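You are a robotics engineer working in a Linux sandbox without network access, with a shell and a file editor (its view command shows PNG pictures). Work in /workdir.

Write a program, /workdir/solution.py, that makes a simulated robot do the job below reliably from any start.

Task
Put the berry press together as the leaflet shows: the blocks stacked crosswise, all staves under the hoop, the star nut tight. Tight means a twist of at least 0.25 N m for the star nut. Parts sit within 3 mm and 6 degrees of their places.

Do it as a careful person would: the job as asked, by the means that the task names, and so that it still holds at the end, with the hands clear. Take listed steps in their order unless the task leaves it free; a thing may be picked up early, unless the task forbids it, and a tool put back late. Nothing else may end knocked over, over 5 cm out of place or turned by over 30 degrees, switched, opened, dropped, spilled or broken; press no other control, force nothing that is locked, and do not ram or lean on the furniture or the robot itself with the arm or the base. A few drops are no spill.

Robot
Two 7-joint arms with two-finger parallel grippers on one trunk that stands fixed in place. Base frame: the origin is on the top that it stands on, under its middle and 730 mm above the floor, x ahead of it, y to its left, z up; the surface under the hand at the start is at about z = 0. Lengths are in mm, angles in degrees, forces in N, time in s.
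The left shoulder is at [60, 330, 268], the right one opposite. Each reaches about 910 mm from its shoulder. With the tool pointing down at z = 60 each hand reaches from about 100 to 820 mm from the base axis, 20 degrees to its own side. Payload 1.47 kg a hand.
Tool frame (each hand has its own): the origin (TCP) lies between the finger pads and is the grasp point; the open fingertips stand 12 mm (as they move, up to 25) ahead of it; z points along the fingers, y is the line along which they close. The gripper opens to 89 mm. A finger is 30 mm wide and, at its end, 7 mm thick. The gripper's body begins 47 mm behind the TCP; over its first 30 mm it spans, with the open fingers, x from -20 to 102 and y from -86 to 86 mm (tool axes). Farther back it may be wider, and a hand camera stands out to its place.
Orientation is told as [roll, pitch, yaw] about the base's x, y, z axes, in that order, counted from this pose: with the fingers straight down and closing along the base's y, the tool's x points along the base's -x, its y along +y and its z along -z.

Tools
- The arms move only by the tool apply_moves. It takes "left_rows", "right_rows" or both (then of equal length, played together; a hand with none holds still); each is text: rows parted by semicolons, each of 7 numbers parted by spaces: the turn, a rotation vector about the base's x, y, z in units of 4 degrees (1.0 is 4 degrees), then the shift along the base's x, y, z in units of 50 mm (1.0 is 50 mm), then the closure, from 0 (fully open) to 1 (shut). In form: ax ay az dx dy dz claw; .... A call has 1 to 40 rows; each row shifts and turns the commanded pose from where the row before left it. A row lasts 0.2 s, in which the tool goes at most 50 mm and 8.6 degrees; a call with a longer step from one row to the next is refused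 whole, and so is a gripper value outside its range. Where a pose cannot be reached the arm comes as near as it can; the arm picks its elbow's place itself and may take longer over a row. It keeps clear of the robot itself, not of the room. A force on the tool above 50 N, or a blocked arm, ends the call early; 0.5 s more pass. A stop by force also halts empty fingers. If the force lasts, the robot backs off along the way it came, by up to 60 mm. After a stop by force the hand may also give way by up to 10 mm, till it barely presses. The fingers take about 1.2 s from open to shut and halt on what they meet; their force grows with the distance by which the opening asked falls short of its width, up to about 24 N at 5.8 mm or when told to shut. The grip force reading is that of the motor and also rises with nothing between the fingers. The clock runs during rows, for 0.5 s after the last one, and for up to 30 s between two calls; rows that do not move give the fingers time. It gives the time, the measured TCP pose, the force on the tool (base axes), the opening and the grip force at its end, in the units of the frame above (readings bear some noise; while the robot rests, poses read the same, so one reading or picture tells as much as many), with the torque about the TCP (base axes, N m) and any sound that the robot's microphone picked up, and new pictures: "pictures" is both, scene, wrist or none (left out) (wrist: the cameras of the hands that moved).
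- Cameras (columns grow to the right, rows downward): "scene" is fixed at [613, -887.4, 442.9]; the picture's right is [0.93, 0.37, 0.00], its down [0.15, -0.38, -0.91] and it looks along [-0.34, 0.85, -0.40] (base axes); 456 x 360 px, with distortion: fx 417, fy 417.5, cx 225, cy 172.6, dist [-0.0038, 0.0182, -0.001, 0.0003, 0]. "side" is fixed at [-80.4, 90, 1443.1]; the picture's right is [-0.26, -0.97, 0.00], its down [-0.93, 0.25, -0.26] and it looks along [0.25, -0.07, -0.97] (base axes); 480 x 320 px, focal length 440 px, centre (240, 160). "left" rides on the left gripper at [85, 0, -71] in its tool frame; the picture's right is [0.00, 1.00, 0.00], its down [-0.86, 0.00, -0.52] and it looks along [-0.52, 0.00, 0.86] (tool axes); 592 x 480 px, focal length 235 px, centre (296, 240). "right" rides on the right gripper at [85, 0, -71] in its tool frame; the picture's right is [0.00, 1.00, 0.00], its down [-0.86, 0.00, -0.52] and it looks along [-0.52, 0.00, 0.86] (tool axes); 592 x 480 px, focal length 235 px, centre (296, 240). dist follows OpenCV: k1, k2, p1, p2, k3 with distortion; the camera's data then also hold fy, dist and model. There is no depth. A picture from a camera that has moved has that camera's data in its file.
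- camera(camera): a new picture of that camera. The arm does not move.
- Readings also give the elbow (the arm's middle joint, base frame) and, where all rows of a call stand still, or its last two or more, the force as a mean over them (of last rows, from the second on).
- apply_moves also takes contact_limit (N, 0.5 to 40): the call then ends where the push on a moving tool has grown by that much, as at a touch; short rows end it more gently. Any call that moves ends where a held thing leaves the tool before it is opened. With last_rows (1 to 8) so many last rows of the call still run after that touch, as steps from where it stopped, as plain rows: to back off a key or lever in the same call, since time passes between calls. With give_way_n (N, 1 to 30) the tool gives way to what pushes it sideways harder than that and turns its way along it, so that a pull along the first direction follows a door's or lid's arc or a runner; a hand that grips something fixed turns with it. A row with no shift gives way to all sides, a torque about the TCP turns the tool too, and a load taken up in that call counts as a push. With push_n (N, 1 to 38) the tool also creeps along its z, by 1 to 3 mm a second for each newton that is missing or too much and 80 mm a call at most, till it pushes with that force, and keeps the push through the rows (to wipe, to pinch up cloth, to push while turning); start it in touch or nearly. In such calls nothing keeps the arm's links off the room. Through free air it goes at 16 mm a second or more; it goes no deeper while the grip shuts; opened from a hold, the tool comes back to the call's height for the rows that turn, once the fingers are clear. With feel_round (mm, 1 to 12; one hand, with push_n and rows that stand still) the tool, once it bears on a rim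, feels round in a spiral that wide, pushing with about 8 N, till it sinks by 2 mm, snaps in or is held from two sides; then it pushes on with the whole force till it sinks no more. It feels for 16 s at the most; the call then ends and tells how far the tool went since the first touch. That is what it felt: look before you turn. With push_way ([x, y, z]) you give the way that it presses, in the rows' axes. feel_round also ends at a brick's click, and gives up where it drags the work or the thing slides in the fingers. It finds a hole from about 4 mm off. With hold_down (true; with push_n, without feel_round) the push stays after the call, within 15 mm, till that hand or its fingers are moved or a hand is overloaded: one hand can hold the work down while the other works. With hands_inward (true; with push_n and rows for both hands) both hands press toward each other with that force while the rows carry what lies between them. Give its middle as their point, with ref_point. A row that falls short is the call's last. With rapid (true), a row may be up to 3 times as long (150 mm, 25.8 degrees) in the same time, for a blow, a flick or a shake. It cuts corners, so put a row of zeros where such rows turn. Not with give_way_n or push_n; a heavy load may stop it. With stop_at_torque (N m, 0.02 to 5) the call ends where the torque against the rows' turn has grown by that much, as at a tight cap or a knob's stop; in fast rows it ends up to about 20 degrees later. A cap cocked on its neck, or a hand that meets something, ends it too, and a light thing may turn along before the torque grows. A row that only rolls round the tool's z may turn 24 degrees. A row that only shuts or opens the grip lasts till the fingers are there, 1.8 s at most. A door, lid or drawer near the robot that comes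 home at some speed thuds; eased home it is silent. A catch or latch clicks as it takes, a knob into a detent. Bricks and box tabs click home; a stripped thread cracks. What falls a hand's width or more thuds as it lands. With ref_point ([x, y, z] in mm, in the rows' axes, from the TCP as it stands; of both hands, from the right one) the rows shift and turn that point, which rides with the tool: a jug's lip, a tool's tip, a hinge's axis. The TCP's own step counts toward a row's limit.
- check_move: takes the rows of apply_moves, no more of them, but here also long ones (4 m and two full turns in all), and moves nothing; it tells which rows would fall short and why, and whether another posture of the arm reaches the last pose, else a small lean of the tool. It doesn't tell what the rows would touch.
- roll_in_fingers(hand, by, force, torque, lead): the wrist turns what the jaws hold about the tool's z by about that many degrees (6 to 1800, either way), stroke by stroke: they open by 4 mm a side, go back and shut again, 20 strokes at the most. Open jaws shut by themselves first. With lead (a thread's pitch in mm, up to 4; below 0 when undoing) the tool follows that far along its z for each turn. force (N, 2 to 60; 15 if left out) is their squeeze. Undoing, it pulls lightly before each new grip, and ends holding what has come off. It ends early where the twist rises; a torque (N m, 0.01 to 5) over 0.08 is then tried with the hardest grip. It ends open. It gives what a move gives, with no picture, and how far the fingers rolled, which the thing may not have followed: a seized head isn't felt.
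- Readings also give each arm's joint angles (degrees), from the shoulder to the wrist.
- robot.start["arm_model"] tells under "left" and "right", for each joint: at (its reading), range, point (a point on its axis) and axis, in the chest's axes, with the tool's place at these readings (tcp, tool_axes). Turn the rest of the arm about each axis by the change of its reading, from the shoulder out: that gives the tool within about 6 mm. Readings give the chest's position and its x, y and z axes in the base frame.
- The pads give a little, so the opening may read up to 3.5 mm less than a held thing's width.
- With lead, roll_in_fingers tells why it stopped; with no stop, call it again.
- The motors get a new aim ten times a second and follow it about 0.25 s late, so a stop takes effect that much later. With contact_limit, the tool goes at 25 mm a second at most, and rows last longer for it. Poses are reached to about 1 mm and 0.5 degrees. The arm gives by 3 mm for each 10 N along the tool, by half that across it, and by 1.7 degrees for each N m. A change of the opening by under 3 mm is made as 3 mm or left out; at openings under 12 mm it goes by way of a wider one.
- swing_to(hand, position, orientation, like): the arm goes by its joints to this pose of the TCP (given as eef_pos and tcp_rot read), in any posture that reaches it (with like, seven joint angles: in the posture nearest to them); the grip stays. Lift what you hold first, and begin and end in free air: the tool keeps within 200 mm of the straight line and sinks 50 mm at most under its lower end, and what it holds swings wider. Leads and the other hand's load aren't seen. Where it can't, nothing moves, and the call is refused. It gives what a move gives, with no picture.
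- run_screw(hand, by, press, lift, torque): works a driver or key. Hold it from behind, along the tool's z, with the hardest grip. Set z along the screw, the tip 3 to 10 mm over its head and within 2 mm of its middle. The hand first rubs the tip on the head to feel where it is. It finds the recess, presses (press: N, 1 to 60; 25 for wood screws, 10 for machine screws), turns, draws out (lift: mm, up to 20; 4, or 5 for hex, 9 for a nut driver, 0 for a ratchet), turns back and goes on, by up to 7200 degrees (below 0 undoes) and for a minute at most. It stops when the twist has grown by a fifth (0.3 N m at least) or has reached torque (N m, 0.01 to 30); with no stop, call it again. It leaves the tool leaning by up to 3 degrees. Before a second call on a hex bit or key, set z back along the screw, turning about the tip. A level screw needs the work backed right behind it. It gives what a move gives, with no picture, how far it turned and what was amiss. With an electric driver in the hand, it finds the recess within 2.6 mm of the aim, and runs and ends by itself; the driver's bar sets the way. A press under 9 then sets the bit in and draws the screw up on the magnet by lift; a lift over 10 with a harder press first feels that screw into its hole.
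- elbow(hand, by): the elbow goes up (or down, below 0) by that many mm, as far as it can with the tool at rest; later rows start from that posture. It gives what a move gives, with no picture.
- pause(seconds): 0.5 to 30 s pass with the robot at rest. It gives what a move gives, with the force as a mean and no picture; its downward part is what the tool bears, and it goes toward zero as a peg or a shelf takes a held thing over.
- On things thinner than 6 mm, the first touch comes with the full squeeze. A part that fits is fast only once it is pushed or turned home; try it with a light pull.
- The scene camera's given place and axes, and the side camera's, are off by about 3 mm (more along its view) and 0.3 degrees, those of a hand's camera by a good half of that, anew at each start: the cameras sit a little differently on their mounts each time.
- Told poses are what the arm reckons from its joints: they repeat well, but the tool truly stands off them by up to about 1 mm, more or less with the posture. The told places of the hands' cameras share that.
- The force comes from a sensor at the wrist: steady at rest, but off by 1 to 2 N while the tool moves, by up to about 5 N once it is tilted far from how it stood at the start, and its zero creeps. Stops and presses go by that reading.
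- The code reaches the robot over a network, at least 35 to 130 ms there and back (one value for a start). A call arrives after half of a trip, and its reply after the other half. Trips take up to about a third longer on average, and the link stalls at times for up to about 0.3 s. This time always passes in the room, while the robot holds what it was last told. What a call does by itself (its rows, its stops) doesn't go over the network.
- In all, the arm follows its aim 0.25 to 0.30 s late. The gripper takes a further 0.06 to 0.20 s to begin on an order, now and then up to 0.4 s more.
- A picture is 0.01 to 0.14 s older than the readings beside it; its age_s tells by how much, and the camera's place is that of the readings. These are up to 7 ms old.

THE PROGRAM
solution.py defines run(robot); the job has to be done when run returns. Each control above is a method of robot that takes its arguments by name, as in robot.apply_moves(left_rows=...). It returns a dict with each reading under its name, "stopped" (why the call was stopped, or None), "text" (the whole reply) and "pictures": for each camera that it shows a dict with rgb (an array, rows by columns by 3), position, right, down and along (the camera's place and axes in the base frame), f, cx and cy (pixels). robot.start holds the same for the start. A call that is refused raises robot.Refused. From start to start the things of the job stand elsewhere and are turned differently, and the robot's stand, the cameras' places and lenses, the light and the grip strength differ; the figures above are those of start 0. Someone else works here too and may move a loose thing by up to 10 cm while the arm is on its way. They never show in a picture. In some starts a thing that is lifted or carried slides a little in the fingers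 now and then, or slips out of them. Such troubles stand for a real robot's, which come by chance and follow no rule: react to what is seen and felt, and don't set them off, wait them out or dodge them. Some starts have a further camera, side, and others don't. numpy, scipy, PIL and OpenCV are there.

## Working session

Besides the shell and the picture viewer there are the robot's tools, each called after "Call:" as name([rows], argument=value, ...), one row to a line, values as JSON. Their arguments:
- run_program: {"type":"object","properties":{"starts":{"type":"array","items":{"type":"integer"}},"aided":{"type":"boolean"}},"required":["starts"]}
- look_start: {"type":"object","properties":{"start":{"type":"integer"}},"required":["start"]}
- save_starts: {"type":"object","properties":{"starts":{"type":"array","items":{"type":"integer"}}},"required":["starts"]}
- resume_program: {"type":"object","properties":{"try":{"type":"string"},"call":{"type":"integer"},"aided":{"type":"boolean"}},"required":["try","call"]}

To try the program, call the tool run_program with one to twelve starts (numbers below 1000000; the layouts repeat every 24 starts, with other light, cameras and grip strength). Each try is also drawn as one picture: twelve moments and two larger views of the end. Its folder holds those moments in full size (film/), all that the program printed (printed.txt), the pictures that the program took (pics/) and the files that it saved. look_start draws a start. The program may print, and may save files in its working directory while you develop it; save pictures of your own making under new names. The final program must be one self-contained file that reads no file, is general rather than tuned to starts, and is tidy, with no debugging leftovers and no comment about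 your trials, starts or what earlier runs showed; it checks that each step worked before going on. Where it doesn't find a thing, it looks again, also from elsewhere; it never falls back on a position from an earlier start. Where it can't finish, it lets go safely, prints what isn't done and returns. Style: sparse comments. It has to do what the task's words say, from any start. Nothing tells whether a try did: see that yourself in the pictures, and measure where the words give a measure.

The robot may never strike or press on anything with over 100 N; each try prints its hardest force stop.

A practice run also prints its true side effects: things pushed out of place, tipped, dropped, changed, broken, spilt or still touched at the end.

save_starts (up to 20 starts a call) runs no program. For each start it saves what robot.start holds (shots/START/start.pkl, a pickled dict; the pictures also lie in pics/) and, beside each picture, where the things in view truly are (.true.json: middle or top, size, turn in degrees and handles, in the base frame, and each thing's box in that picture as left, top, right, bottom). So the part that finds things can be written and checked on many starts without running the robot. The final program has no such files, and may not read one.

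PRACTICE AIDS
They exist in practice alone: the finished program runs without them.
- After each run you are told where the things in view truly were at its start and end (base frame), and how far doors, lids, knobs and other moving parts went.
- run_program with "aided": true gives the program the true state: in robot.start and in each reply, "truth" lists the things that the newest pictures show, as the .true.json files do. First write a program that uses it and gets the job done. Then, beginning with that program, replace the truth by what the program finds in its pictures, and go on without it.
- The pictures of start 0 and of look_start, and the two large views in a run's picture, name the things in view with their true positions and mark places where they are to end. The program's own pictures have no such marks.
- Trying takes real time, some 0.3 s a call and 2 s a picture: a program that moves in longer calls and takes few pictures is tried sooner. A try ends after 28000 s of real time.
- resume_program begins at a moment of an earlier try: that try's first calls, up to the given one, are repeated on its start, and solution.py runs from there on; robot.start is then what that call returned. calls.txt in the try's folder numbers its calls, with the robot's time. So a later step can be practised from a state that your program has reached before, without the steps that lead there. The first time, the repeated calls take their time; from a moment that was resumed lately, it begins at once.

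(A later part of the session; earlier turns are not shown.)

```bash
cd /workdir && cat src/f_plan.py
```

```text
# ---------------------------------------------------------------- grasps

class Grasp:
    """The hand's pose in a thing's frame. A final grasp may also set the thing into the press."""

    def __init__(self, pose, width, cost=0.0, final=True):
        self.pose, self.width, self.cost, self.final = pose, width, cost, final


def pinches(anchor, closing, tilts, depth, width, cost=0.0, final=True, down=-EZ):
    """Grasps with the fingertips so deep past the anchor, leaning by each tilt."""
    for tilt in tilts:
        approach = turn(closing, tilt) @ down
        R = np.c_[np.cross(closing, approach), closing, approach]
        yield Grasp(hand_at(vec(*anchor) + depth * approach, R, width), width, cost, final)


def both_ways(*values):
    return sorted({sign * value for value in values for sign in (1, -1)})


def stave_grasps():
    yield from pinches((0, 0, 39), EY, [0], 11, 12)
    yield from pinches((0, 0, 39), EY, both_ways(12, 24), 11, 12, 2)
    for z, cost in ((28, 2), (12, 3), (40, 5)):
        yield from pinches((0, 0, z), EY, both_ways(30, 45, 60, 90), 4, 12, cost, False)
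        yield from pinches((0, 0, z), EX, both_ways(0, 15, 30, 45), 4, 31, cost, False)
        for tilt in both_ways(30, 45, 60, 90):
            above = (13.5 * np.cos(np.radians(tilt)) - 3.5) * np.sign(tilt)
            yield from pinches((0, -above, z), EX, [tilt], 0, 31, cost + 1, False)


def block_grasps():
    for depth, cost in ((3, 0), (-2, 1.5)):
        yield from pinches((0, 0, 0), EX, both_ways(0, 15, 30, 45, 60), depth, 74, cost)
        for x in both_ways(0, 12, 24):
            yield from pinches((x, 0, 0), EY, both_ways(0, 15, 30, 45), depth, 22, cost + (x / 9) ** 2, abs(x) < 20)
    for x, side in itertools.product(both_ways(0, 20), (1, -1)):
        yield from pinches((x, 0, 0), EZ, both_ways(0, 20, 40), -1, 26, 2, False, side * EY)
        yield from pinches((x, -9 * side, 0), EZ, both_ways(40), 0, 26, 6, False, side * EY)


def plate_grasps():
    for side, closing in itertools.product((1, -1), (EY, -EY)):
        yield from pinches((28 * side, 25, 10), closing, [0], 0, 48.3)
        yield from pinches((28 * side, 25, 11.4), closing, [12 * side * closing[1]], 0, 48.3, 9)
        yield from pinches((0, 25.5, 10), closing, [20 * side], 0, 50, 1, False)


def plate_shoves():
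    """A finger's corner set into the notch, or shut fingers set by the rim, each with the way that it pushes."""
    for closing, anchor in itertools.product((EY, -EY), ((0, 33.5, 29.6), (0, 37, 31.6))):
        for grasp in pinches(anchor, closing, (45, -45), 15, 54, anchor[1] / 2):
            yield grasp, 35 * EY
    for a, side, (tilt, radius) in itertools.product((25, 90, 155), (1, -1), ((0, 71), (30, 77), (45, 85))):
        for grasp in pinches(polar(radius, a, 10), polar(side, a - 90), [side * tilt], 0, 0):
            yield grasp, polar(-45, a)


def nut_grasps():
    yield from pinches((0, 0, 32), EY, [0], 0, 44)
    for closing, across, width in ((EY, EX, 44), (EX, EY, 49.5)):
        yield from pinches((0, 0, 38), closing, both_ways(20, 30, 45, 60, 90), 9, width, 2, False)
        yield from pinches((0, 0, 12), closing, both_ways(120, 135, 150, 180), 2, 26, 2, False)
        for end in (EZ, -EZ):
            yield from pinches((0, 0, 23.5), end, (0, 15), 3, NUT_HEIGHT, 4, False, across)


def spins(step):
    return [Pose(R=turn(EZ, yaw)) for yaw in range(0, 360, step)]


def flips(height):
    return [Pose(), Pose(height * EZ, turn(EY, 180))]


GRASPS = {STRAINER: [*pinches((-2.6, 0, 12), EY, [30], 0, 21), *pinches((2.6, 0, 12), EY, [-30], 0, 21, 3)],
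          DISC: [*pinches((0, 0, 2.5), EY, [0], 0, 58),
                 *pinches((-6, 0, 7), EY, [20], 0, 58, 3), *pinches((6, 0, 7), EY, [-20], 0, 58, 3)],
          HOOP: [*pinches((0, 66, 2), EY, [0], 0, 23), *pinches((0, 66, 2), -EY, [0], 0, 23)],
          PLATE: [*plate_grasps()], BLOCK: [*block_grasps()], STAVE: [*stave_grasps()], NUT: [*nut_grasps()]}
SHOVES = {PLATE: [*plate_shoves()]}
DRAGS = {PLATE: [*pinches((0, 32, 19), EX, [0], 0, 0), *pinches((0, 32, 19), -EX, [0], 0, 0)]}
ROUND = (STRAINER, DISC, HOOP, NUT)
SPINS = {STRAINER: spins(15), PLATE: spins(360), BLOCK: spins(180), DISC: spins(15),
         STAVE: spins(180), HOOP: spins(12), NUT: spins(60)}
FLIPS = {PLATE: flips(16), BLOCK: flips(0), DISC: flips(10), STAVE: flips(0)}


def twins(thing):
    """All the poses in which the thing looks as it does."""
    return [thing.pose @ flip @ spin for flip in FLIPS.get(thing.shape, [Pose()]) for spin in SPINS[thing.shape]]


def misfit(thing, seat):
    """How far the thing is from a seat, in mm and in degrees."""
    pose = min(twins(thing), key=lambda twin: twin.gap(seat)[1])
    distance = norm(pose(thing.shape.middle) - seat(thing.shape.middle))
    return distance, angle(pose.R[:, 2], seat.R[:, 2]) if thing.shape in ROUND else pose.gap(seat)[1]


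# ---------------------------------------------------------------- planning

NEAR, CRUISE = 50.0, 168.0
STEEPEST, STEEPEST_IN_PRESS = 63.0, 35.0


def backed_off(hand, by=NEAR):
    """The hand drawn back as steeply as the thing between its fingers allows."""
    return hand.shifted(by * unit(EZ - hand.R[:, 1] * hand.R[2, 1]))


def raised(hand, carried=np.empty((0, 3))):
    """The hand lifted until it, and the points that it carries, pass over everything on the mat."""
    lowest = hand(np.r_[hand_corners(20).reshape(-1, 3), carried])[:, 2].min()
    return hand.shifted(EZ * max(0, CRUISE - lowest))


def hand_gap(points, hand, opening, offsets=np.zeros((1, 3))):
    """The least distance between the points and the hand, when that is shifted by each of the offsets."""
    middles, halves = hand_boxes(opening)
    points = points[norm(points[:, :2] - hand(vec(20, 0, -70))[:2]) < 170]
    local = hand.local(points - offsets[:, None]).reshape(-1, 3)
    low, high = (middles - halves).min(0) - 30, (middles + halves).max(0) + 30
    local = local[((local > low) & (local < high)).all(1)].astype(np.float32)
    gaps = [30.0]
    for middle, half in zip(middles.astype(np.float32), halves.astype(np.float32)):
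        near = local[np.abs(local[:, 2] - middle[2]) < half[2] + min(gaps)]
        gaps.append(box_distance(near - middle, half).min(initial=30))
    return min(gaps)


def steepest(pose):
    return STEEPEST_IN_PRESS if isinstance(pose, Goal) else STEEPEST


def crowding(gap, margin):
    return 25 * max(0, 1 - gap / (6 + 2 * margin)) ** 2


class Way:
    """A way down to a hand pose that has been checked for room."""

    def __init__(self, pose, grasp, cost):
        self.pose, self.grasp, self.cost = pose, grasp, cost
        self.hand = pose @ grasp.pose
        self.opening = self.gap = self.top = self.joints = None


class Move:
    def __init__(self, arm, thing, pick, put):
        self.arm, self.thing, self.pick, self.put = arm, thing, pick, put
        self.cost = pick.cost + pick.grasp.cost + put.cost


class Shove:
    def __init__(self, arm, thing, pick, by):
        self.arm, self.thing, self.pick, self.by = arm, thing, pick, by


class Drag:
    def __init__(self, arm, thing, pick, goal):
        self.arm, self.thing, self.pick, self.goal = arm, thing, pick, goal


class Space:
    """What one arm has to keep clear of."""

    def __init__(self, arm, points, scene):
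        self.arm, self.points, self.scene = arm, points, scene

    def tall(self):
        return cKDTree(self.points[self.points[:, 2] > 100])

    def ground_gap(self, hand, width):
        tip = reach(width)
        rounded = (-15, 4), (-12, 0), (0, 0), (12, 0), (15, 4)
        ends = [(x, side * (width / 2 + 3), tip - back) for x, back in rounded for side in (-1, 1)]
        points = hand(np.r_[ends, hand_corners(width)[2:].reshape(-1, 3)])
        return (points[:, 2] - self.scene.ground(points)).min()

    def gap(self, hand, width, opening):
        """The room round the open hand on its way down, and round the fingers as they close."""
        near = backed_off(hand)
        rise = np.arange(0, raised(near).t[2] - near.t[2] + 25, 25)
        offsets = np.r_[np.linspace(0, near.t - hand.t, 4, endpoint=False), near.t - hand.t + np.outer(rise, EZ)]
        return min(hand_gap(self.points, hand, opening, offsets), hand_gap(self.points, hand, width))

    def link_gap(self, joints):
        return self.tall.query(links(self.arm.chain.forward(joints)[2])[:, -8:])[0].min(1) - LINK_RADIUS

    def ways(self, poses, grasp, shape):
        """Those ways to these poses of a thing in which the hand points down enough."""
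        ways = []
        for pose in poses:
            R = pose.R @ grasp.pose.R
            tilt = angle(R[:, 2], -EZ)
            if tilt < steepest(pose) and abs(R[2, 1]) < 0.45:
                way = Way(pose, grasp, tilt / 15 + (tilt / 50) ** 4 + 3 * max(0, -R[2, 0]) + 10 * abs(R[2, 1]))
                if self.ground_gap(way.hand, grasp.width) > 1.2 and not self.arm.shuns(way.hand):
                    way.top = raised(backed_off(way.hand), grasp.pose.local(shape.skin))
                    ways.append(way)
        return ways

    def within_reach(self, ways):
        if not ways:
            return []
        high, high_ok = self.arm.chain.solve([way.top for way in ways])
        low, low_ok = self.arm.chain.solve([way.hand for way in ways], high, 0)
        gaps = self.link_gap(low)
        for way, joints, strain, gap in zip(ways, high, np.maximum(strains(high), strains(low)), gaps):
            from_column = norm((way.hand.t - self.arm.chain.points[0])[:2])
            way.joints = joints
            way.cost += strain + crowding(gap, 6) + 0.7 * max(0, 130 - from_column)
        ok = high_ok & low_ok & (gaps > 0) & (np.abs(high - low).max(1) < 70) & (low[:, 3] < 171)
        return sorted(itertools.compress(ways, ok), key=lambda way: way.cost)

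    def clear(self, way, widenings, margin):
        """Chooses how far to open the fingers and adds the cost of that; false if there is no room."""
        best = np.inf
        for extra, cost in widenings:
            if cost < best:
                opening = min(FULL_OPENING, way.grasp.width + extra)
                gap = self.gap(way.hand, way.grasp.width, opening)
                if gap >= margin and cost + crowding(gap, margin) < best:
                    best, way.opening, way.gap = cost + crowding(gap, margin), opening, gap
        way.cost += best
        return np.isfinite(best)


def strains(joints):
    """A cost for postures near a joint's end, at full stretch or with the wrist straight."""
    q = np.abs(joints)
    excess = np.c_[(q[:, 6] - 120) / 25, (q[:, 4] - 100) / 30, (q[:, 3] - 158) / 5,
                   (60 - q[:, 3]) / 12, (30 - joints[:, 5]) / 10]
    return np.sum(np.maximum(excess, 0) ** 2, 1) + q[:, 6] / 180 + q[:, 0] / 90


PICK_WIDENINGS = ((22, 0), (15, 1), (9, 5))
PUT_WIDENINGS = ((12, 0), (7, 1))


def best_put(space, shape, grasp, goals, margin):
    best = None
    for way in space.within_reach(space.ways(goals, grasp, shape)):
        if best and way.cost > best.cost - 1:
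            break
        if space.clear(way, PUT_WIDENINGS, margin) and (not best or way.cost < best.cost):
            best = way
    return best


def best_move(space, thing, goals, grasps, margin, put_margin, limit):
    """The cheapest way for this arm to take the thing to one of the goals, if there is one under the limit."""
    poses, best, puts = twins(thing), None, {}
    grasps = [grasp for grasp in grasps
              if any((goal.R @ grasp.pose.R)[2, 2] < -np.cos(np.radians(steepest(goal))) for goal in goals)]
    picks = [way for grasp in grasps for way in space.ways(poses, grasp, thing.shape)]
    for pick in sorted(space.within_reach(picks), key=lambda way: way.cost + way.grasp.cost):
        grasp = pick.grasp
        if pick.cost + grasp.cost + min((put.cost for put in puts.values() if put), default=0) > limit:
            break
        if puts.get(grasp, True) and space.clear(pick, PICK_WIDENINGS, margin) and pick.cost + grasp.cost < limit:
            if grasp not in puts:
                puts[grasp] = best_put(space, thing.shape, grasp, goals, put_margin)
            if puts[grasp] and pick.cost + grasp.cost + puts[grasp].cost < limit:
                best = Move(space.arm, thing, pick, puts[grasp])
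                limit = best.cost - 0.5
    return best


def lying(R):
    """The nearest turn in which one of the thing's axes is upright."""
    k = np.abs(R[2]).argmax()
    axis = R[:, k] * np.sign(R[2, k])
    return turn(np.cross(axis, EZ), angle(axis, EZ)) @ R


def upright(thing):
    return max(twin.R[2, 2] for twin in twins(thing)) > 0.9


def resting(shape, spot, R):
    """The poses in which a shape that is turned by R, and then about the vertical, rests on a spot."""
    lift = spot - R @ shape.middle
    lift[2] = spot[2] - (shape.skin @ R[2]).min()
    return [Pose(lift, R).turned(turn(EZ, yaw), spot) for yaw in range(0, 360, 30)]


class Planner:
    """Chooses the next thing to carry, and how."""

    def __init__(self, arms, scene):
        self.arms, self.scene = arms, scene

    def space(self, arm, without=()):
        other, = (a for a in self.arms if a is not arm)
        skins = [thing.skin for thing in self.scene.things if thing not in without]
        return Space(arm, np.concatenate(skins + [other.home_skin]), self.scene)

    def spots(self, thing):
        """Free places on the mat, the roomiest and nearest first."""
        grid = self.scene.mat.pose(vec(*itertools.product(range(-120, 131, 10), range(-380, 381, 10), [MAT])))
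        others = [t for t in self.scene.things if t is not thing and t.shape is not UNDERLAY]
        taken = np.concatenate([t.skin for t in others] + [[t.middle for t in others]])
        room = cKDTree(taken[:, :2]).query(grid[:, :2])[0] - np.abs(thing.shape.skin[:, :2]).max()
        liking = np.minimum(room, 65) - norm(grid - thing.middle) / 40
        liking[room < 10] = -np.inf
        spots = []
        while len(spots) < 6 and np.isfinite(liking.max()):
            spots.append(grid[liking.argmax()])
            liking[norm(grid - spots[-1]) < 100] = -np.inf
        return spots

    def covering(self, thing, without=()):
        """The loose things that lie over this one."""
        points = thing.pose(thing.shape.core)
        return [other for other in self.scene.parts if other is not thing and other not in without
                and hidden(points + 300 * EZ, points, [other]).any()]

    def cheapest(self, things, goals, grasps, margins, without=()):
        best = None
        for thing in things:
            if self.covering(thing, without):
                continue
            for arm in sorted(self.arms, key=lambda arm: -arm.side * thing.middle[1]):
                space = self.space(arm, [thing, *without])
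                best = best_move(space, thing, goals, grasps, *margins, best.cost - 0.5 if best else np.inf) or best
            if best and best.cost < 7:
                break
        return best

    def to_seat(self, things, goals, margin, without=()):
        grasps = [grasp for grasp in GRASPS[things[0].shape] if grasp.final]
        return self.cheapest(things, goals, grasps, (margin, 0.3), without)

    def aside(self, thing, margin, turns, goals=(), without=()):
        """A move to a free place; with goals, to one from which the thing can go on toward them."""
        for R in turns:
            for spot in self.spots(thing):
                poses = resting(thing.shape, spot, R)
                for _ in range(3):
                    move = self.cheapest([thing], poses, GRASPS[thing.shape], (margin, 3), without)
                    if not move:
                        break
                    if not goals or self.goes_on(thing, move.put.pose, goals, without):
                        return move
                    poses = [pose for pose in poses if pose.gap(move.put.pose)[1] > 40]
        return None

    def goes_on(self, thing, pose, goals, without):
        real, thing.pose = thing.pose, pose
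        if upright(thing):
            move = self.to_seat([thing], goals, 3, without)
        else:
            move = self.aside(thing, 3, [np.eye(3)], (), without)
        thing.pose = real
        return move and move.cost < 25

    @staticmethod
    def turns(thing):
        """The ways to put the thing down: upright, as it lies, or halfway round if it is upside down."""
        R = lying(thing.pose.R)
        if upright(thing):
            return [np.eye(3)]
        return [np.eye(3), turn(EX, 90) if R[2, 2] < -0.9 else R]

    def next_move(self, things, goals, margin):
        """A move to a seat, or else one that makes it possible."""
        move = self.to_seat(things, goals, margin)
        if move and move.cost < 16:
            return move
        for thing in sorted(things, key=lambda thing: -thing.skin[:, 2].max()):
            if not upright(thing) and thing.moves < 6:
                turning = self.aside(thing, margin, [np.eye(3)], goals)
                if turning and (not move or turning.cost < move.cost):
                    return turning
        for thing in things:
            move = move or thing.moves < 6 and (self.make_room(thing, goals, margin) or self.shove(thing, margin))
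        return move

    def shove(self, thing, margin):
        """A push along the ground that frees a thing which cannot be taken where it lies."""
        shoves = []
        for arm, (grasp, by) in itertools.product(self.arms, SHOVES.get(thing.shape, ()) if upright(thing) else ()):
            space = self.space(arm, [thing])
            for way in space.within_reach(space.ways(twins(thing), grasp, thing.shape)):
                step = way.pose.R @ by * (1, 1, 0)
                way.opening, way.gap = grasp.width, space.gap(way.hand, grasp.width, grasp.width)
                free = cKDTree(space.points[space.points[:, 2] > MAT + 1]).query(thing.skin + step)[0].min()
                if min(way.gap, free - 3, space.gap(way.hand.shifted(step), grasp.width, grasp.width)) >= margin:
                    way.cost += grasp.cost + crowding(way.gap, margin)
                    shoves.append(Shove(arm, thing, way, step))
        return min(shoves, key=lambda shove: shove.pick.cost, default=None)

    def make_room(self, thing, goals, margin, depth=2):
        """A move that puts the thing aside, or one of those that stand in the way of that."""
        move = self.aside(thing, margin, self.turns(thing), goals)
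        if move or not depth:
            return move
        neighbours = sorted((t for t in self.scene.parts if t is not thing and not t.seat and t.moves < 4),
                            key=lambda t: norm(t.middle - thing.middle))[:5]
        for without in [[t] for t in neighbours] + [neighbours + self.covering(thing)]:
            wanted = goals and self.to_seat([thing], goals, margin, without)
            wanted = wanted or self.aside(thing, margin, self.turns(thing), (), without)
            for blocker in self.blockers(wanted, margin) if wanted else ():
                move = self.make_room(blocker, (), margin, depth - 1)
                if move:
                    return move
        return None

    def blockers(self, move, margin):
        def in_the_way(thing):
            space = Space(move.arm, thing.skin, self.scene)
            return any(space.gap(way.hand, way.grasp.width, way.opening) < margin + 3 for way in (move.pick, move.put))

        loose = [thing for thing in self.scene.parts if thing is not move.thing and not thing.seat]
        return self.covering(move.thing) + [thing for thing in loose if in_the_way(thing)]

    def clear_press(self, intruders, stage, margin):
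        """A move that takes a stray part in the press to its seat, or out."""
        goals = self.scene.goals(stage)
        for thing in intruders:
            move = thing.shape is stage.shape and (
                self.drag(thing, goals, margin) or len(intruders) == 1 and self.to_seat([thing], goals, margin))
            move = move or self.aside(thing, margin, self.turns(thing))
            if move:
                return move
        return None

    def drag(self, thing, goals, margin):
        """A move that slides a part, which lies flat at the height of its seats, into the nearest of them."""
        pose, goal = min(itertools.product(twins(thing), goals), key=lambda pair: pair[0].gap(pair[1])[1])
        level = flat(*pose.t[:2], goal.t[2] - goal.stage.drop, heading(pose.R[:, 0]))
        if np.greater(level.gap(pose), (3.5, 5)).any() or self.covering(thing):
            return None
        drags = []
        for arm, grasp in itertools.product(self.arms, DRAGS.get(thing.shape, ())):
            space = self.space(arm, [thing])
            drags += [Drag(arm, thing, way, goal) for way in space.within_reach(space.ways([level], grasp, thing.shape))
                      if space.clear(way, [(0, 0)], margin - 2)]
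        return min(drags, key=lambda drag: drag.pick.cost, default=None)

    def put_down(self, arm, goals):
        """A way to put the load down as it now sits in the fingers: at a goal, or aside, or back where it lay."""
        thing, space, taken = arm.load, self.space(arm, [arm.load]), arm.taken
        grasp, hanging = Grasp(arm.hold.inv(), arm.width + 1), taken.hand @ arm.hold
        stances = (np.eye(3), 0), (lying(hanging.R), 0), (hanging.R, 6)
        places = [resting(thing.shape, spot + lift * EZ, R) for R, lift in stances for spot in self.spots(thing)]
        for poses in [goals] + places:
            way = best_put(space, thing.shape, grasp, poses, 0.3)
            if way:
                return way
        way = Way(hanging, grasp, 0)
        way.opening, way.top, way.joints = taken.opening, taken.top, taken.joints
        return way
```

```bash
cd /workdir && cat src/g_scene.py src/j_job.py
```

```text
# ---------------------------------------------------------------- the scene

class Stage:
    """One step of the leaflet, with seats in the press's frame.

    A part is lined up at hover over its seat and let go no higher than drop. A guided one has to enter something.
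    """

    def __init__(self, name, shape, seats, hover, drop=2.5, guided=True):
        self.name, self.shape, self.seats = name, shape, seats
        self.hover, self.drop, self.guided = hover, drop, guided


class Goal(Pose):
    """Where a part is let go over its seat."""

    def __init__(self, pose, stage, seat):
        super().__init__(pose.t + stage.drop * EZ, pose.R)
        self.stage, self.seat = stage, seat


BLOCK_OFFSET = 21.0
SLOTS = [flat(*polar(SLOT_RADIUS, a, SLOT_FLOOR + 50), a + 90) for a in range(0, 360, 36)]
STAGES = [Stage('strainer', STRAINER, [flat(0, 0, SLOT_FLOOR)], 104, 4),
          Stage('half plates', PLATE, [flat(0, 0, 31.6, yaw) for yaw in (-90, 90)], 23, 10.3),
          Stage('lower blocks', BLOCK, [flat(0, y, 60.6) for y in both_ways(BLOCK_OFFSET)], 10, guided=False),
          Stage('upper blocks', BLOCK, [flat(x, 0, 86.6, 90) for x in both_ways(BLOCK_OFFSET)], 10, guided=False),
          Stage('thrust disc', DISC, [flat(0, 0, 99.6)], 32, 5),
          Stage('staves', STAVE, SLOTS, 21, 5),
          Stage('hoop', HOOP, [flat(0, 0, SLOT_FLOOR + 85)], 22, 5),
          Stage('star nut', NUT, [flat(0, 0, 109.6)], 22, 14.5)]
GOOD_FIT, ALLOWED_FIT = (2.2, 4.5), (3.5, 6.5)
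PARTS = (HOOP, STRAINER, DISC, PLATE, BLOCK, STAVE, NUT)


class Scene:
    def __init__(self):
        self.things = [Thing(STAND, Pose())]

    def all(self, shape):
        return [thing for thing in self.things if thing.shape is shape]

    def missing(self, shape):
        return shape.count - len(self.all(shape))

    @property
    def press(self):
        return self.all(PRESS)[0]

    @property
    def mat(self):
        return self.all(UNDERLAY)[0]

    @property
    def parts(self):
        return [thing for thing in self.things if thing.shape in PARTS]

    @property
    def progress(self):
        return sum(bool(thing.seat) for thing in self.things)

    def ground(self, points, inset=0.0):
        return MAT * (np.abs(self.mat.pose.local(points)[..., :2]) < MAT_HALF - inset).all(-1)

    def open_seats(self, stage):
        return [seat for seat in stage.seats if not any(thing.seat is seat for thing in self.things)]

    def undone(self):
        return [stage for stage in STAGES if self.open_seats(stage)]

    def goals(self, stage):
        return [Goal(self.press.pose @ seat @ spin, stage, seat)
                for seat in self.open_seats(stage) for spin in SPINS[stage.shape]]

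    def intruders(self, but=None):
        """The parts that lie in the press, but not in a seat; the topmost first."""
        inside = [thing for thing in self.parts
                  if not thing.seat and thing is not but and norm(self.press.pose.local(thing.skin)[:, :2]).min() < 82]
        return sorted(inside, key=lambda thing: -thing.middle[2])

    def exposed(self):
        """The parts in the press that lie open to view and can have been knocked out of place."""
        k, intruders = STAGES.index(self.undone()[0]), self.intruders()
        seats = STAGES[k].seats
        if STAGES[k - 1].shape in (BLOCK, STAVE) and not any(thing.shape is HOOP for thing in intruders):
            seats = seats + STAGES[k - 1].seats
        return [thing for thing in self.parts if thing.seat in seats] + intruders

    def assign_seats(self, press):
        """Counts an exposed part as seated if it lies in a seat, and the steps before are done."""
        former = {thing: thing.seat for thing in self.exposed()}
        for thing in former:
            thing.seat = None
        for stage in self.undone():
            for seat, thing in itertools.product(self.open_seats(stage), former):
                limits = ALLOWED_FIT if former[thing] is seat else GOOD_FIT
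                if thing.shape is stage.shape and np.less(misfit(thing, press @ seat), limits).all():
                    thing.seat = seat
            if self.open_seats(stage):
                return

    def shift_press(self, pose):
        pose = flat(*pose.t[:2], MAT, heading(pose.R[:, 0]))
        change, self.press.pose = pose @ self.press.pose.inv(), pose
        for thing in self.things:
            if thing.seat:
                thing.pose = change @ thing.pose
# ---------------------------------------------------------------- the job

PATIENCE, MOST_SEARCHES = 30, 12
TIGHT, PITCH = 0.45, 1.75
PECKS = np.r_[[vec(0, 0, 0)], polar(1.4, (0, 180, 90, 270)), polar(2.8, (0, 180)),
              polar(2, (45, 135, 225, 315)), polar(2.8, (90, 270))]


class Job:
    def __init__(self, robot):
        self.robot, self.scene = robot, Scene()
        self.arms = [Arm(robot, name) for name in HANDS]
        self.planner = Planner(self.arms, self.scene)
        self.pilot = Pilot(self.planner)
        self.watch = Watch(self.arms, self.scene, self.pilot)
        self.doubts, self.searches = [], collections.Counter()
        self.tries, self.tight = 0, False

    def work(self):
        self.watch.survey()
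        attempts = collections.Counter()
        while self.scene.undone():
            progress = self.scene.progress
            attempts[progress] += 1
            if attempts[progress] > PATIENCE or self.searches[progress] > MOST_SEARCHES:
                raise Trouble(f'no headway with the {self.scene.undone()[0].name}')
            try:
                self.recover()
                if self.scene.undone():
                    self.step(self.scene.undone()[0])
            except Lost as lost:
                self.doubts.append(lost.things)
            except Trouble:
                pass

    def let_go(self):
        """Puts down what is still held and takes the hands away."""
        for arm in self.arms:
            for self.tries in range(1, 5):
                with contextlib.suppress(Trouble):
                    if arm.load and not arm.empty:
                        self.put(arm, self.planner.put_down(arm, []))
        for arm in self.arms:
            with contextlib.suppress(Trouble):
                self.pilot.park(arm)

    def recover(self):
        """Notes what has slipped out of a hand, and finds what is no longer where it was."""
        for arm in self.arms:
            if arm.load:
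                arm.grip(0)
                if arm.empty:
                    self.doubts.append([arm.load])
                    self.scene.things.remove(arm.load)
                    arm.load = None
        if self.doubts and not any(arm.load for arm in self.arms):
            first = self.searches[self.scene.progress] % len(ROUNDS)
            self.searches[self.scene.progress] += 1
            places = [thing.middle for things in self.doubts for thing in things]
            self.watch.find_missing(ROUNDS[first:] + ROUNDS[:first], places)
            self.doubts.clear()

    def step(self, stage):
        for arm in self.arms:
            if arm.load:
                self.tries += 1
                all_clear = not self.doubts and not self.scene.intruders(arm.load)
                wanted = all_clear and arm.load.shape is stage.shape and self.tries < 4
                return self.put(arm, self.planner.put_down(arm, self.scene.goals(stage) if wanted else []))
        move, self.tries = self.plan(stage), 0
        self.approach(move)
        if isinstance(move, Shove):
            return self.shove(move)
        if isinstance(move, Drag):
            return self.drag(move)
        if stage.shape is NUT and norm(self.scene.press.pose.local(move.thing.pose.t) - NUT_ON_TIP * EZ) < 6:
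            return self.run_down(move.arm, move.thing, stage.seats[0])
        self.pick(move)
        self.put(move.arm, move.put)

    def plan(self, stage):
        scene, planner = self.scene, self.planner
        things = [thing for thing in scene.all(stage.shape) if not thing.seat]
        if not things:
            raise Lost([])
        intruders = scene.intruders()
        for margin in (3, 1, -1):
            if intruders:
                move = planner.clear_press(intruders, stage, margin)
            else:
                move = planner.next_move(things, scene.goals(stage), margin)
            if move:
                return move
        for arm in self.arms:
            arm.shunned.clear()
        raise Lost(intruders or things)

    def approach(self, move):
        """Brings the fingers down by the thing, after a close look at it."""
        arm, thing, way = move.arm, move.thing, move.pick
        thing.pose = way.pose
        self.pilot.make_way(arm)
        arm.grip(way.opening)
        with arm.trying(way.hand):
            self.pilot.fly(arm, way.top, way.joints)
            if not arm.reaches(backed_off(way.hand), way.hand):
                raise Trouble(f'the {thing.shape.name} is out of reach this way')
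        views = [arm.look()]
        self.watch.confirm(arm, views[0])
        with arm.trying(way.hand):
            arm.go(backed_off(way.hand), contact_limit=8)
            views.append(arm.look())
            self.watch.refine(thing, views)
            hand = thing.pose @ way.grasp.pose
            if self.planner.space(arm, [thing]).gap(hand, way.grasp.width, way.opening) < min(0, way.gap - 1):
                raise Trouble(f'no room for the fingers at the {thing.shape.name}')
            arm.move(backed_off(hand, 35), backed_off(hand, 10), hand, pace=(5, 5, 2.5), contact_limit=4)
            if arm.pose.gap(hand)[0] > 3:
                raise Lost([thing])

    def shove(self, move):
        arm, thing = move.arm, move.thing
        thing.pose, thing.moves = thing.pose.shifted(move.by - 4 * unit(move.by)), thing.moves + 1
        arm.shift(move.by, pace=4, contact_limit=6)
        back = arm.aim.shifted(-3 * unit(move.by))
        arm.go(back, backed_off(back), pace=(3, 10))
        self.check(arm, thing, None)

    def drag(self, move):
        """Slides the thing along under the fingertips, which go farther as they slip on it."""
        arm, thing, goal = move.arm, move.thing, move.goal
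        arm.shift(-9 * EZ, pace=1.3, contact_limit=3)
        start = flat(*thing.pose.t, heading(thing.pose.R[:, 0]))
        end, hold = Pose((*goal.t[:2], start.t[2]), goal.R), start.inv() @ arm.aim
        arm.move(*(start.toward(end, share) @ hold for share in np.linspace(0, 3, 13)), pace=2, push_n=4)
        thing.pose, thing.level = start.toward(end, 0.7), True
        arm.move(backed_off(arm.aim), pace=8)
        arm.aim = arm.pose
        self.watch.audit(self.watch.press_views(arm))

    @staticmethod
    def pick(move):
        arm, thing, way = move.arm, move.thing, move.pick
        with arm.trying(way.hand):
            arm.grip(0)
            if not -5 < arm.opening - way.grasp.width < 3:
                arm.grip(way.opening)
                raise Lost([thing])
        arm.load, arm.hold, arm.width, arm.taken = thing, arm.pose.inv() @ thing.pose, arm.opening, way
        arm.hold.t[1] = way.grasp.pose.inv().t[1]
        thing.seat, thing.moves = None, thing.moves + 1
        near = backed_off(arm.aim)
        arm.go(backed_off(arm.aim, 24), near, raised(near, arm.carried), pace=(6, 15, 25))

    def put(self, arm, way):
        thing, stage, seat = arm.load, ASIDE, None
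        if isinstance(way.pose, Goal):
            stage, seat = way.pose.stage, way.pose.seat
        screwed = seat and thing.shape is NUT
        way = wound_back(arm, way) if screwed else way
        with arm.trying(way.hand):
            self.pilot.fly(arm, way.top, way.joints)
            if not arm.reaches(way.hand):
                raise Trouble(f'the {thing.shape.name} cannot be put down this way')
        target = self.line_up(arm, way, stage)
        self.lower(arm, target, stage)
        if seat and not stage.guided:
            self.trim(arm, target)
        if screwed:
            self.start_thread(arm)
            self.run_down(arm, thing, seat)
        else:
            self.release(arm, way, target)
            self.check(arm, thing, seat)

    def line_up(self, arm, way, stage):
        """Brings the load over its place by sight, and gives the pose that it is to have there."""
        thing, target = arm.load, way.pose.shifted(-EZ * stage.drop)
        in_press = self.scene.press.pose.inv() @ target
        space = self.planner.space(arm, [thing])
        for look in range(4):
            view = arm.look()
            self.watch.follow_load(arm, view)
            if stage is not ASIDE:
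                target = self.watch.refine_press([view]) @ in_press
            elif not look and not self.doubts:
                self.watch.confirm(arm, view)
            hand = target @ arm.hold.inv()
            lowest = hand.shifted(EZ * stage.drop)
            if max(lowest.gap(way.hand)) > 2.5:
                if min(space.gap(lowest, way.grasp.width, way.opening), space.ground_gap(lowest, way.grasp.width)) < 0:
                    raise Trouble(f'the {thing.shape.name} has slid in the fingers')
            hover = hand.shifted(EZ * stage.hover)
            error = max(arm.aim.gap(hover))
            if error > 0.3 and not arm.move(hover, contact_limit=8):
                if stage is ASIDE and arm.pose.gap(hover)[0] < 15 * (1 + self.tries):
                    break
                self.doubts.append([thing] + [self.scene.press] * (stage is not ASIDE))
                raise Trouble(f'the {thing.shape.name} has met something too early')
            if error < 2:
                break
        return target

    def lower(self, arm, target, stage):
        """Feels the load down into its place, trying all round where it catches on an edge."""
        tare, start = arm.force, arm.aim
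        floor = start.t[2] - (arm.load.pose.t[2] - target.t[2]) - 25
        touches = []
        for peck in PECKS @ turn(EZ, heading(start.R[:, 0])).T:
            if touches:
                places = arm.aim.t, start.t + peck
                arm.go(*(Pose((*place[:2], max(touches) + 2.5), start.R) for place in places), pace=3)
            for _ in range(4):
                self.touch_down(arm, floor, 7 if touches and stage.guided else 3.5)
                side = (arm.force - tare) * (1, 1, 0)
                if norm(side) > 1.5:
                    arm.shift(unit(side) * min(1.5, norm(side) / 5))
                if arm.load.pose.t[2] - target.t[2] < stage.drop:
                    return
                touches.append(arm.pose.t[2])
                if touches[-1] > min(touches[:-1], default=np.inf) - 1 and norm(side) < 1.5:
                    break
            if not stage.guided:
                return
        self.doubts.append([self.scene.press, arm.load])
        raise Trouble(f'the {arm.load.shape.name} does not go in')

    @staticmethod
    def touch_down(arm, floor, force=3.5):
        arm.shift(EZ * (floor - arm.aim.t[2]), pace=1.3, contact_limit=force)
        if arm.empty:
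            raise Trouble(f'the {arm.load.shape.name} has slipped out')

    def trim(self, arm, target):
        """Sets the load down anew as long as the hand has come down beside its aim."""
        for _ in range(3):
            error = (target.t - arm.load.pose.t) * (1, 1, 0)
            if norm(error) < 0.8:
                return
            arm.move(arm.aim.shifted(2 * EZ), arm.aim.shifted(2 * EZ + 0.8 * error), pace=2, contact_limit=5)
            self.touch_down(arm, arm.aim.t[2] - 8)

    @staticmethod
    def release(arm, way, target):
        thing, arm.load = arm.load, None
        thing.pose, thing.level = Pose((*thing.pose.t[:2], target.t[2]), target.R), True
        arm.grip(way.opening)
        arm.go(backed_off(arm.aim, 24), backed_off(arm.aim), pace=(6, 13))

    def check(self, arm, thing, seat):
        """Looks how the thing has come to lie; from all round, if it is not plainly in its seat."""
        views, released = [arm.look()], thing.pose
        if self.watch.review(thing, views) and thing.level:
            if not seat or np.less(misfit(thing, self.watch.refine_press(views) @ seat), GOOD_FIT).all():
                thing.seat = seat
                return
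        thing.pose, thing.level = released, True
        if seat:
            self.watch.audit(self.watch.press_views(arm))
        if not seat or not self.watch.complete():
            raise Lost([thing])

    @staticmethod
    def start_thread(arm):
        """Turns the nut under a light push, and pulls to feel that it has caught."""
        quarters = [arm.aim.turned(turn(EZ, -by), arm.load.pose.t) for by in (90, 180, 270)]
        arm.move(*quarters, push_n=4, stop_at_torque=0.3)
        held_at = arm.pose.t[2]
        arm.shift(EZ * 5, pace=1, contact_limit=4)
        if arm.empty or arm.pose.t[2] > held_at + 3:
            raise Trouble('the star nut did not take the thread')

    def run_down(self, arm, nut, seat):
        """Screws the nut down and makes sure that it has come to bear."""
        home = self.scene.press.pose @ seat
        arm.load, nut.pose, nut.seat = None, home, seat
        for _ in range(3):
            for _ in range(6):
                arm.roll(900, torque=TIGHT, lead=PITCH)
                if 'rose to the torque' in (arm.stopped or '') or 'shut on nothing' in (arm.stopped or ''):
                    break
            tight, grip = 'rose to the torque' in (arm.stopped or ''), arm.aim
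            excess = self.feel_top(arm, home.t[2] + NUT_HEIGHT)
            if excess < -10:
                nut.seat = None
                raise Lost([nut])
            self.tight = tight and excess < 4
            if self.tight:
                return
            arm.grip(70)
            arm.go(grip, pace=3, contact_limit=8)
            if tight:
                arm.roll(-360, torque=2 * TIGHT, lead=-PITCH)
        arm.go(backed_off(arm.aim), pace=8)

    @staticmethod
    def feel_top(arm, height):
        """Touches what is under the hand with shut fingers, and tells how far that stands above a height."""
        arm.go(backed_off(arm.aim), pace=8)
        above = arm.aim
        arm.grip(0)
        arm.shift(EZ * (height - 12 + reach(0) - above.t[2]), pace=1.3, contact_limit=3)
        excess = arm.pose.t[2] - reach(0) - height
        arm.go(above, pace=8)
        return excess


def wound_back(arm, way):
    """The same way with the wrist turned back, so that it has nearly a whole turn ahead."""
    sense = np.sign(arm.chain.forward(way.joints[None])[3][0, 6, 2])
    back = 150 - sense * way.joints[6]
    spin = turn(EZ, back), way.pose.t
    wound = Way(way.pose.turned(*spin), way.grasp, way.cost)
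    wound.opening, wound.top = way.opening, way.top.turned(*spin)
    wound.joints = way.joints + sense * back * np.eye(7)[6]
    return wound


ASIDE = Stage('aside', None, [], 12, 0, guided=False)


def run(robot):
    job = Job(robot)
    try:
        job.work()
    except Trouble as trouble:
        print(f'Stopped: {trouble}.')
    job.let_go()
    undone = [stage.name for stage in job.scene.undone()] + ['tightening the star nut'] * (not job.tight)
    print('Not done: ' + ', '.join(undone) if undone else 'The press is put together and the star nut is tight.')
```

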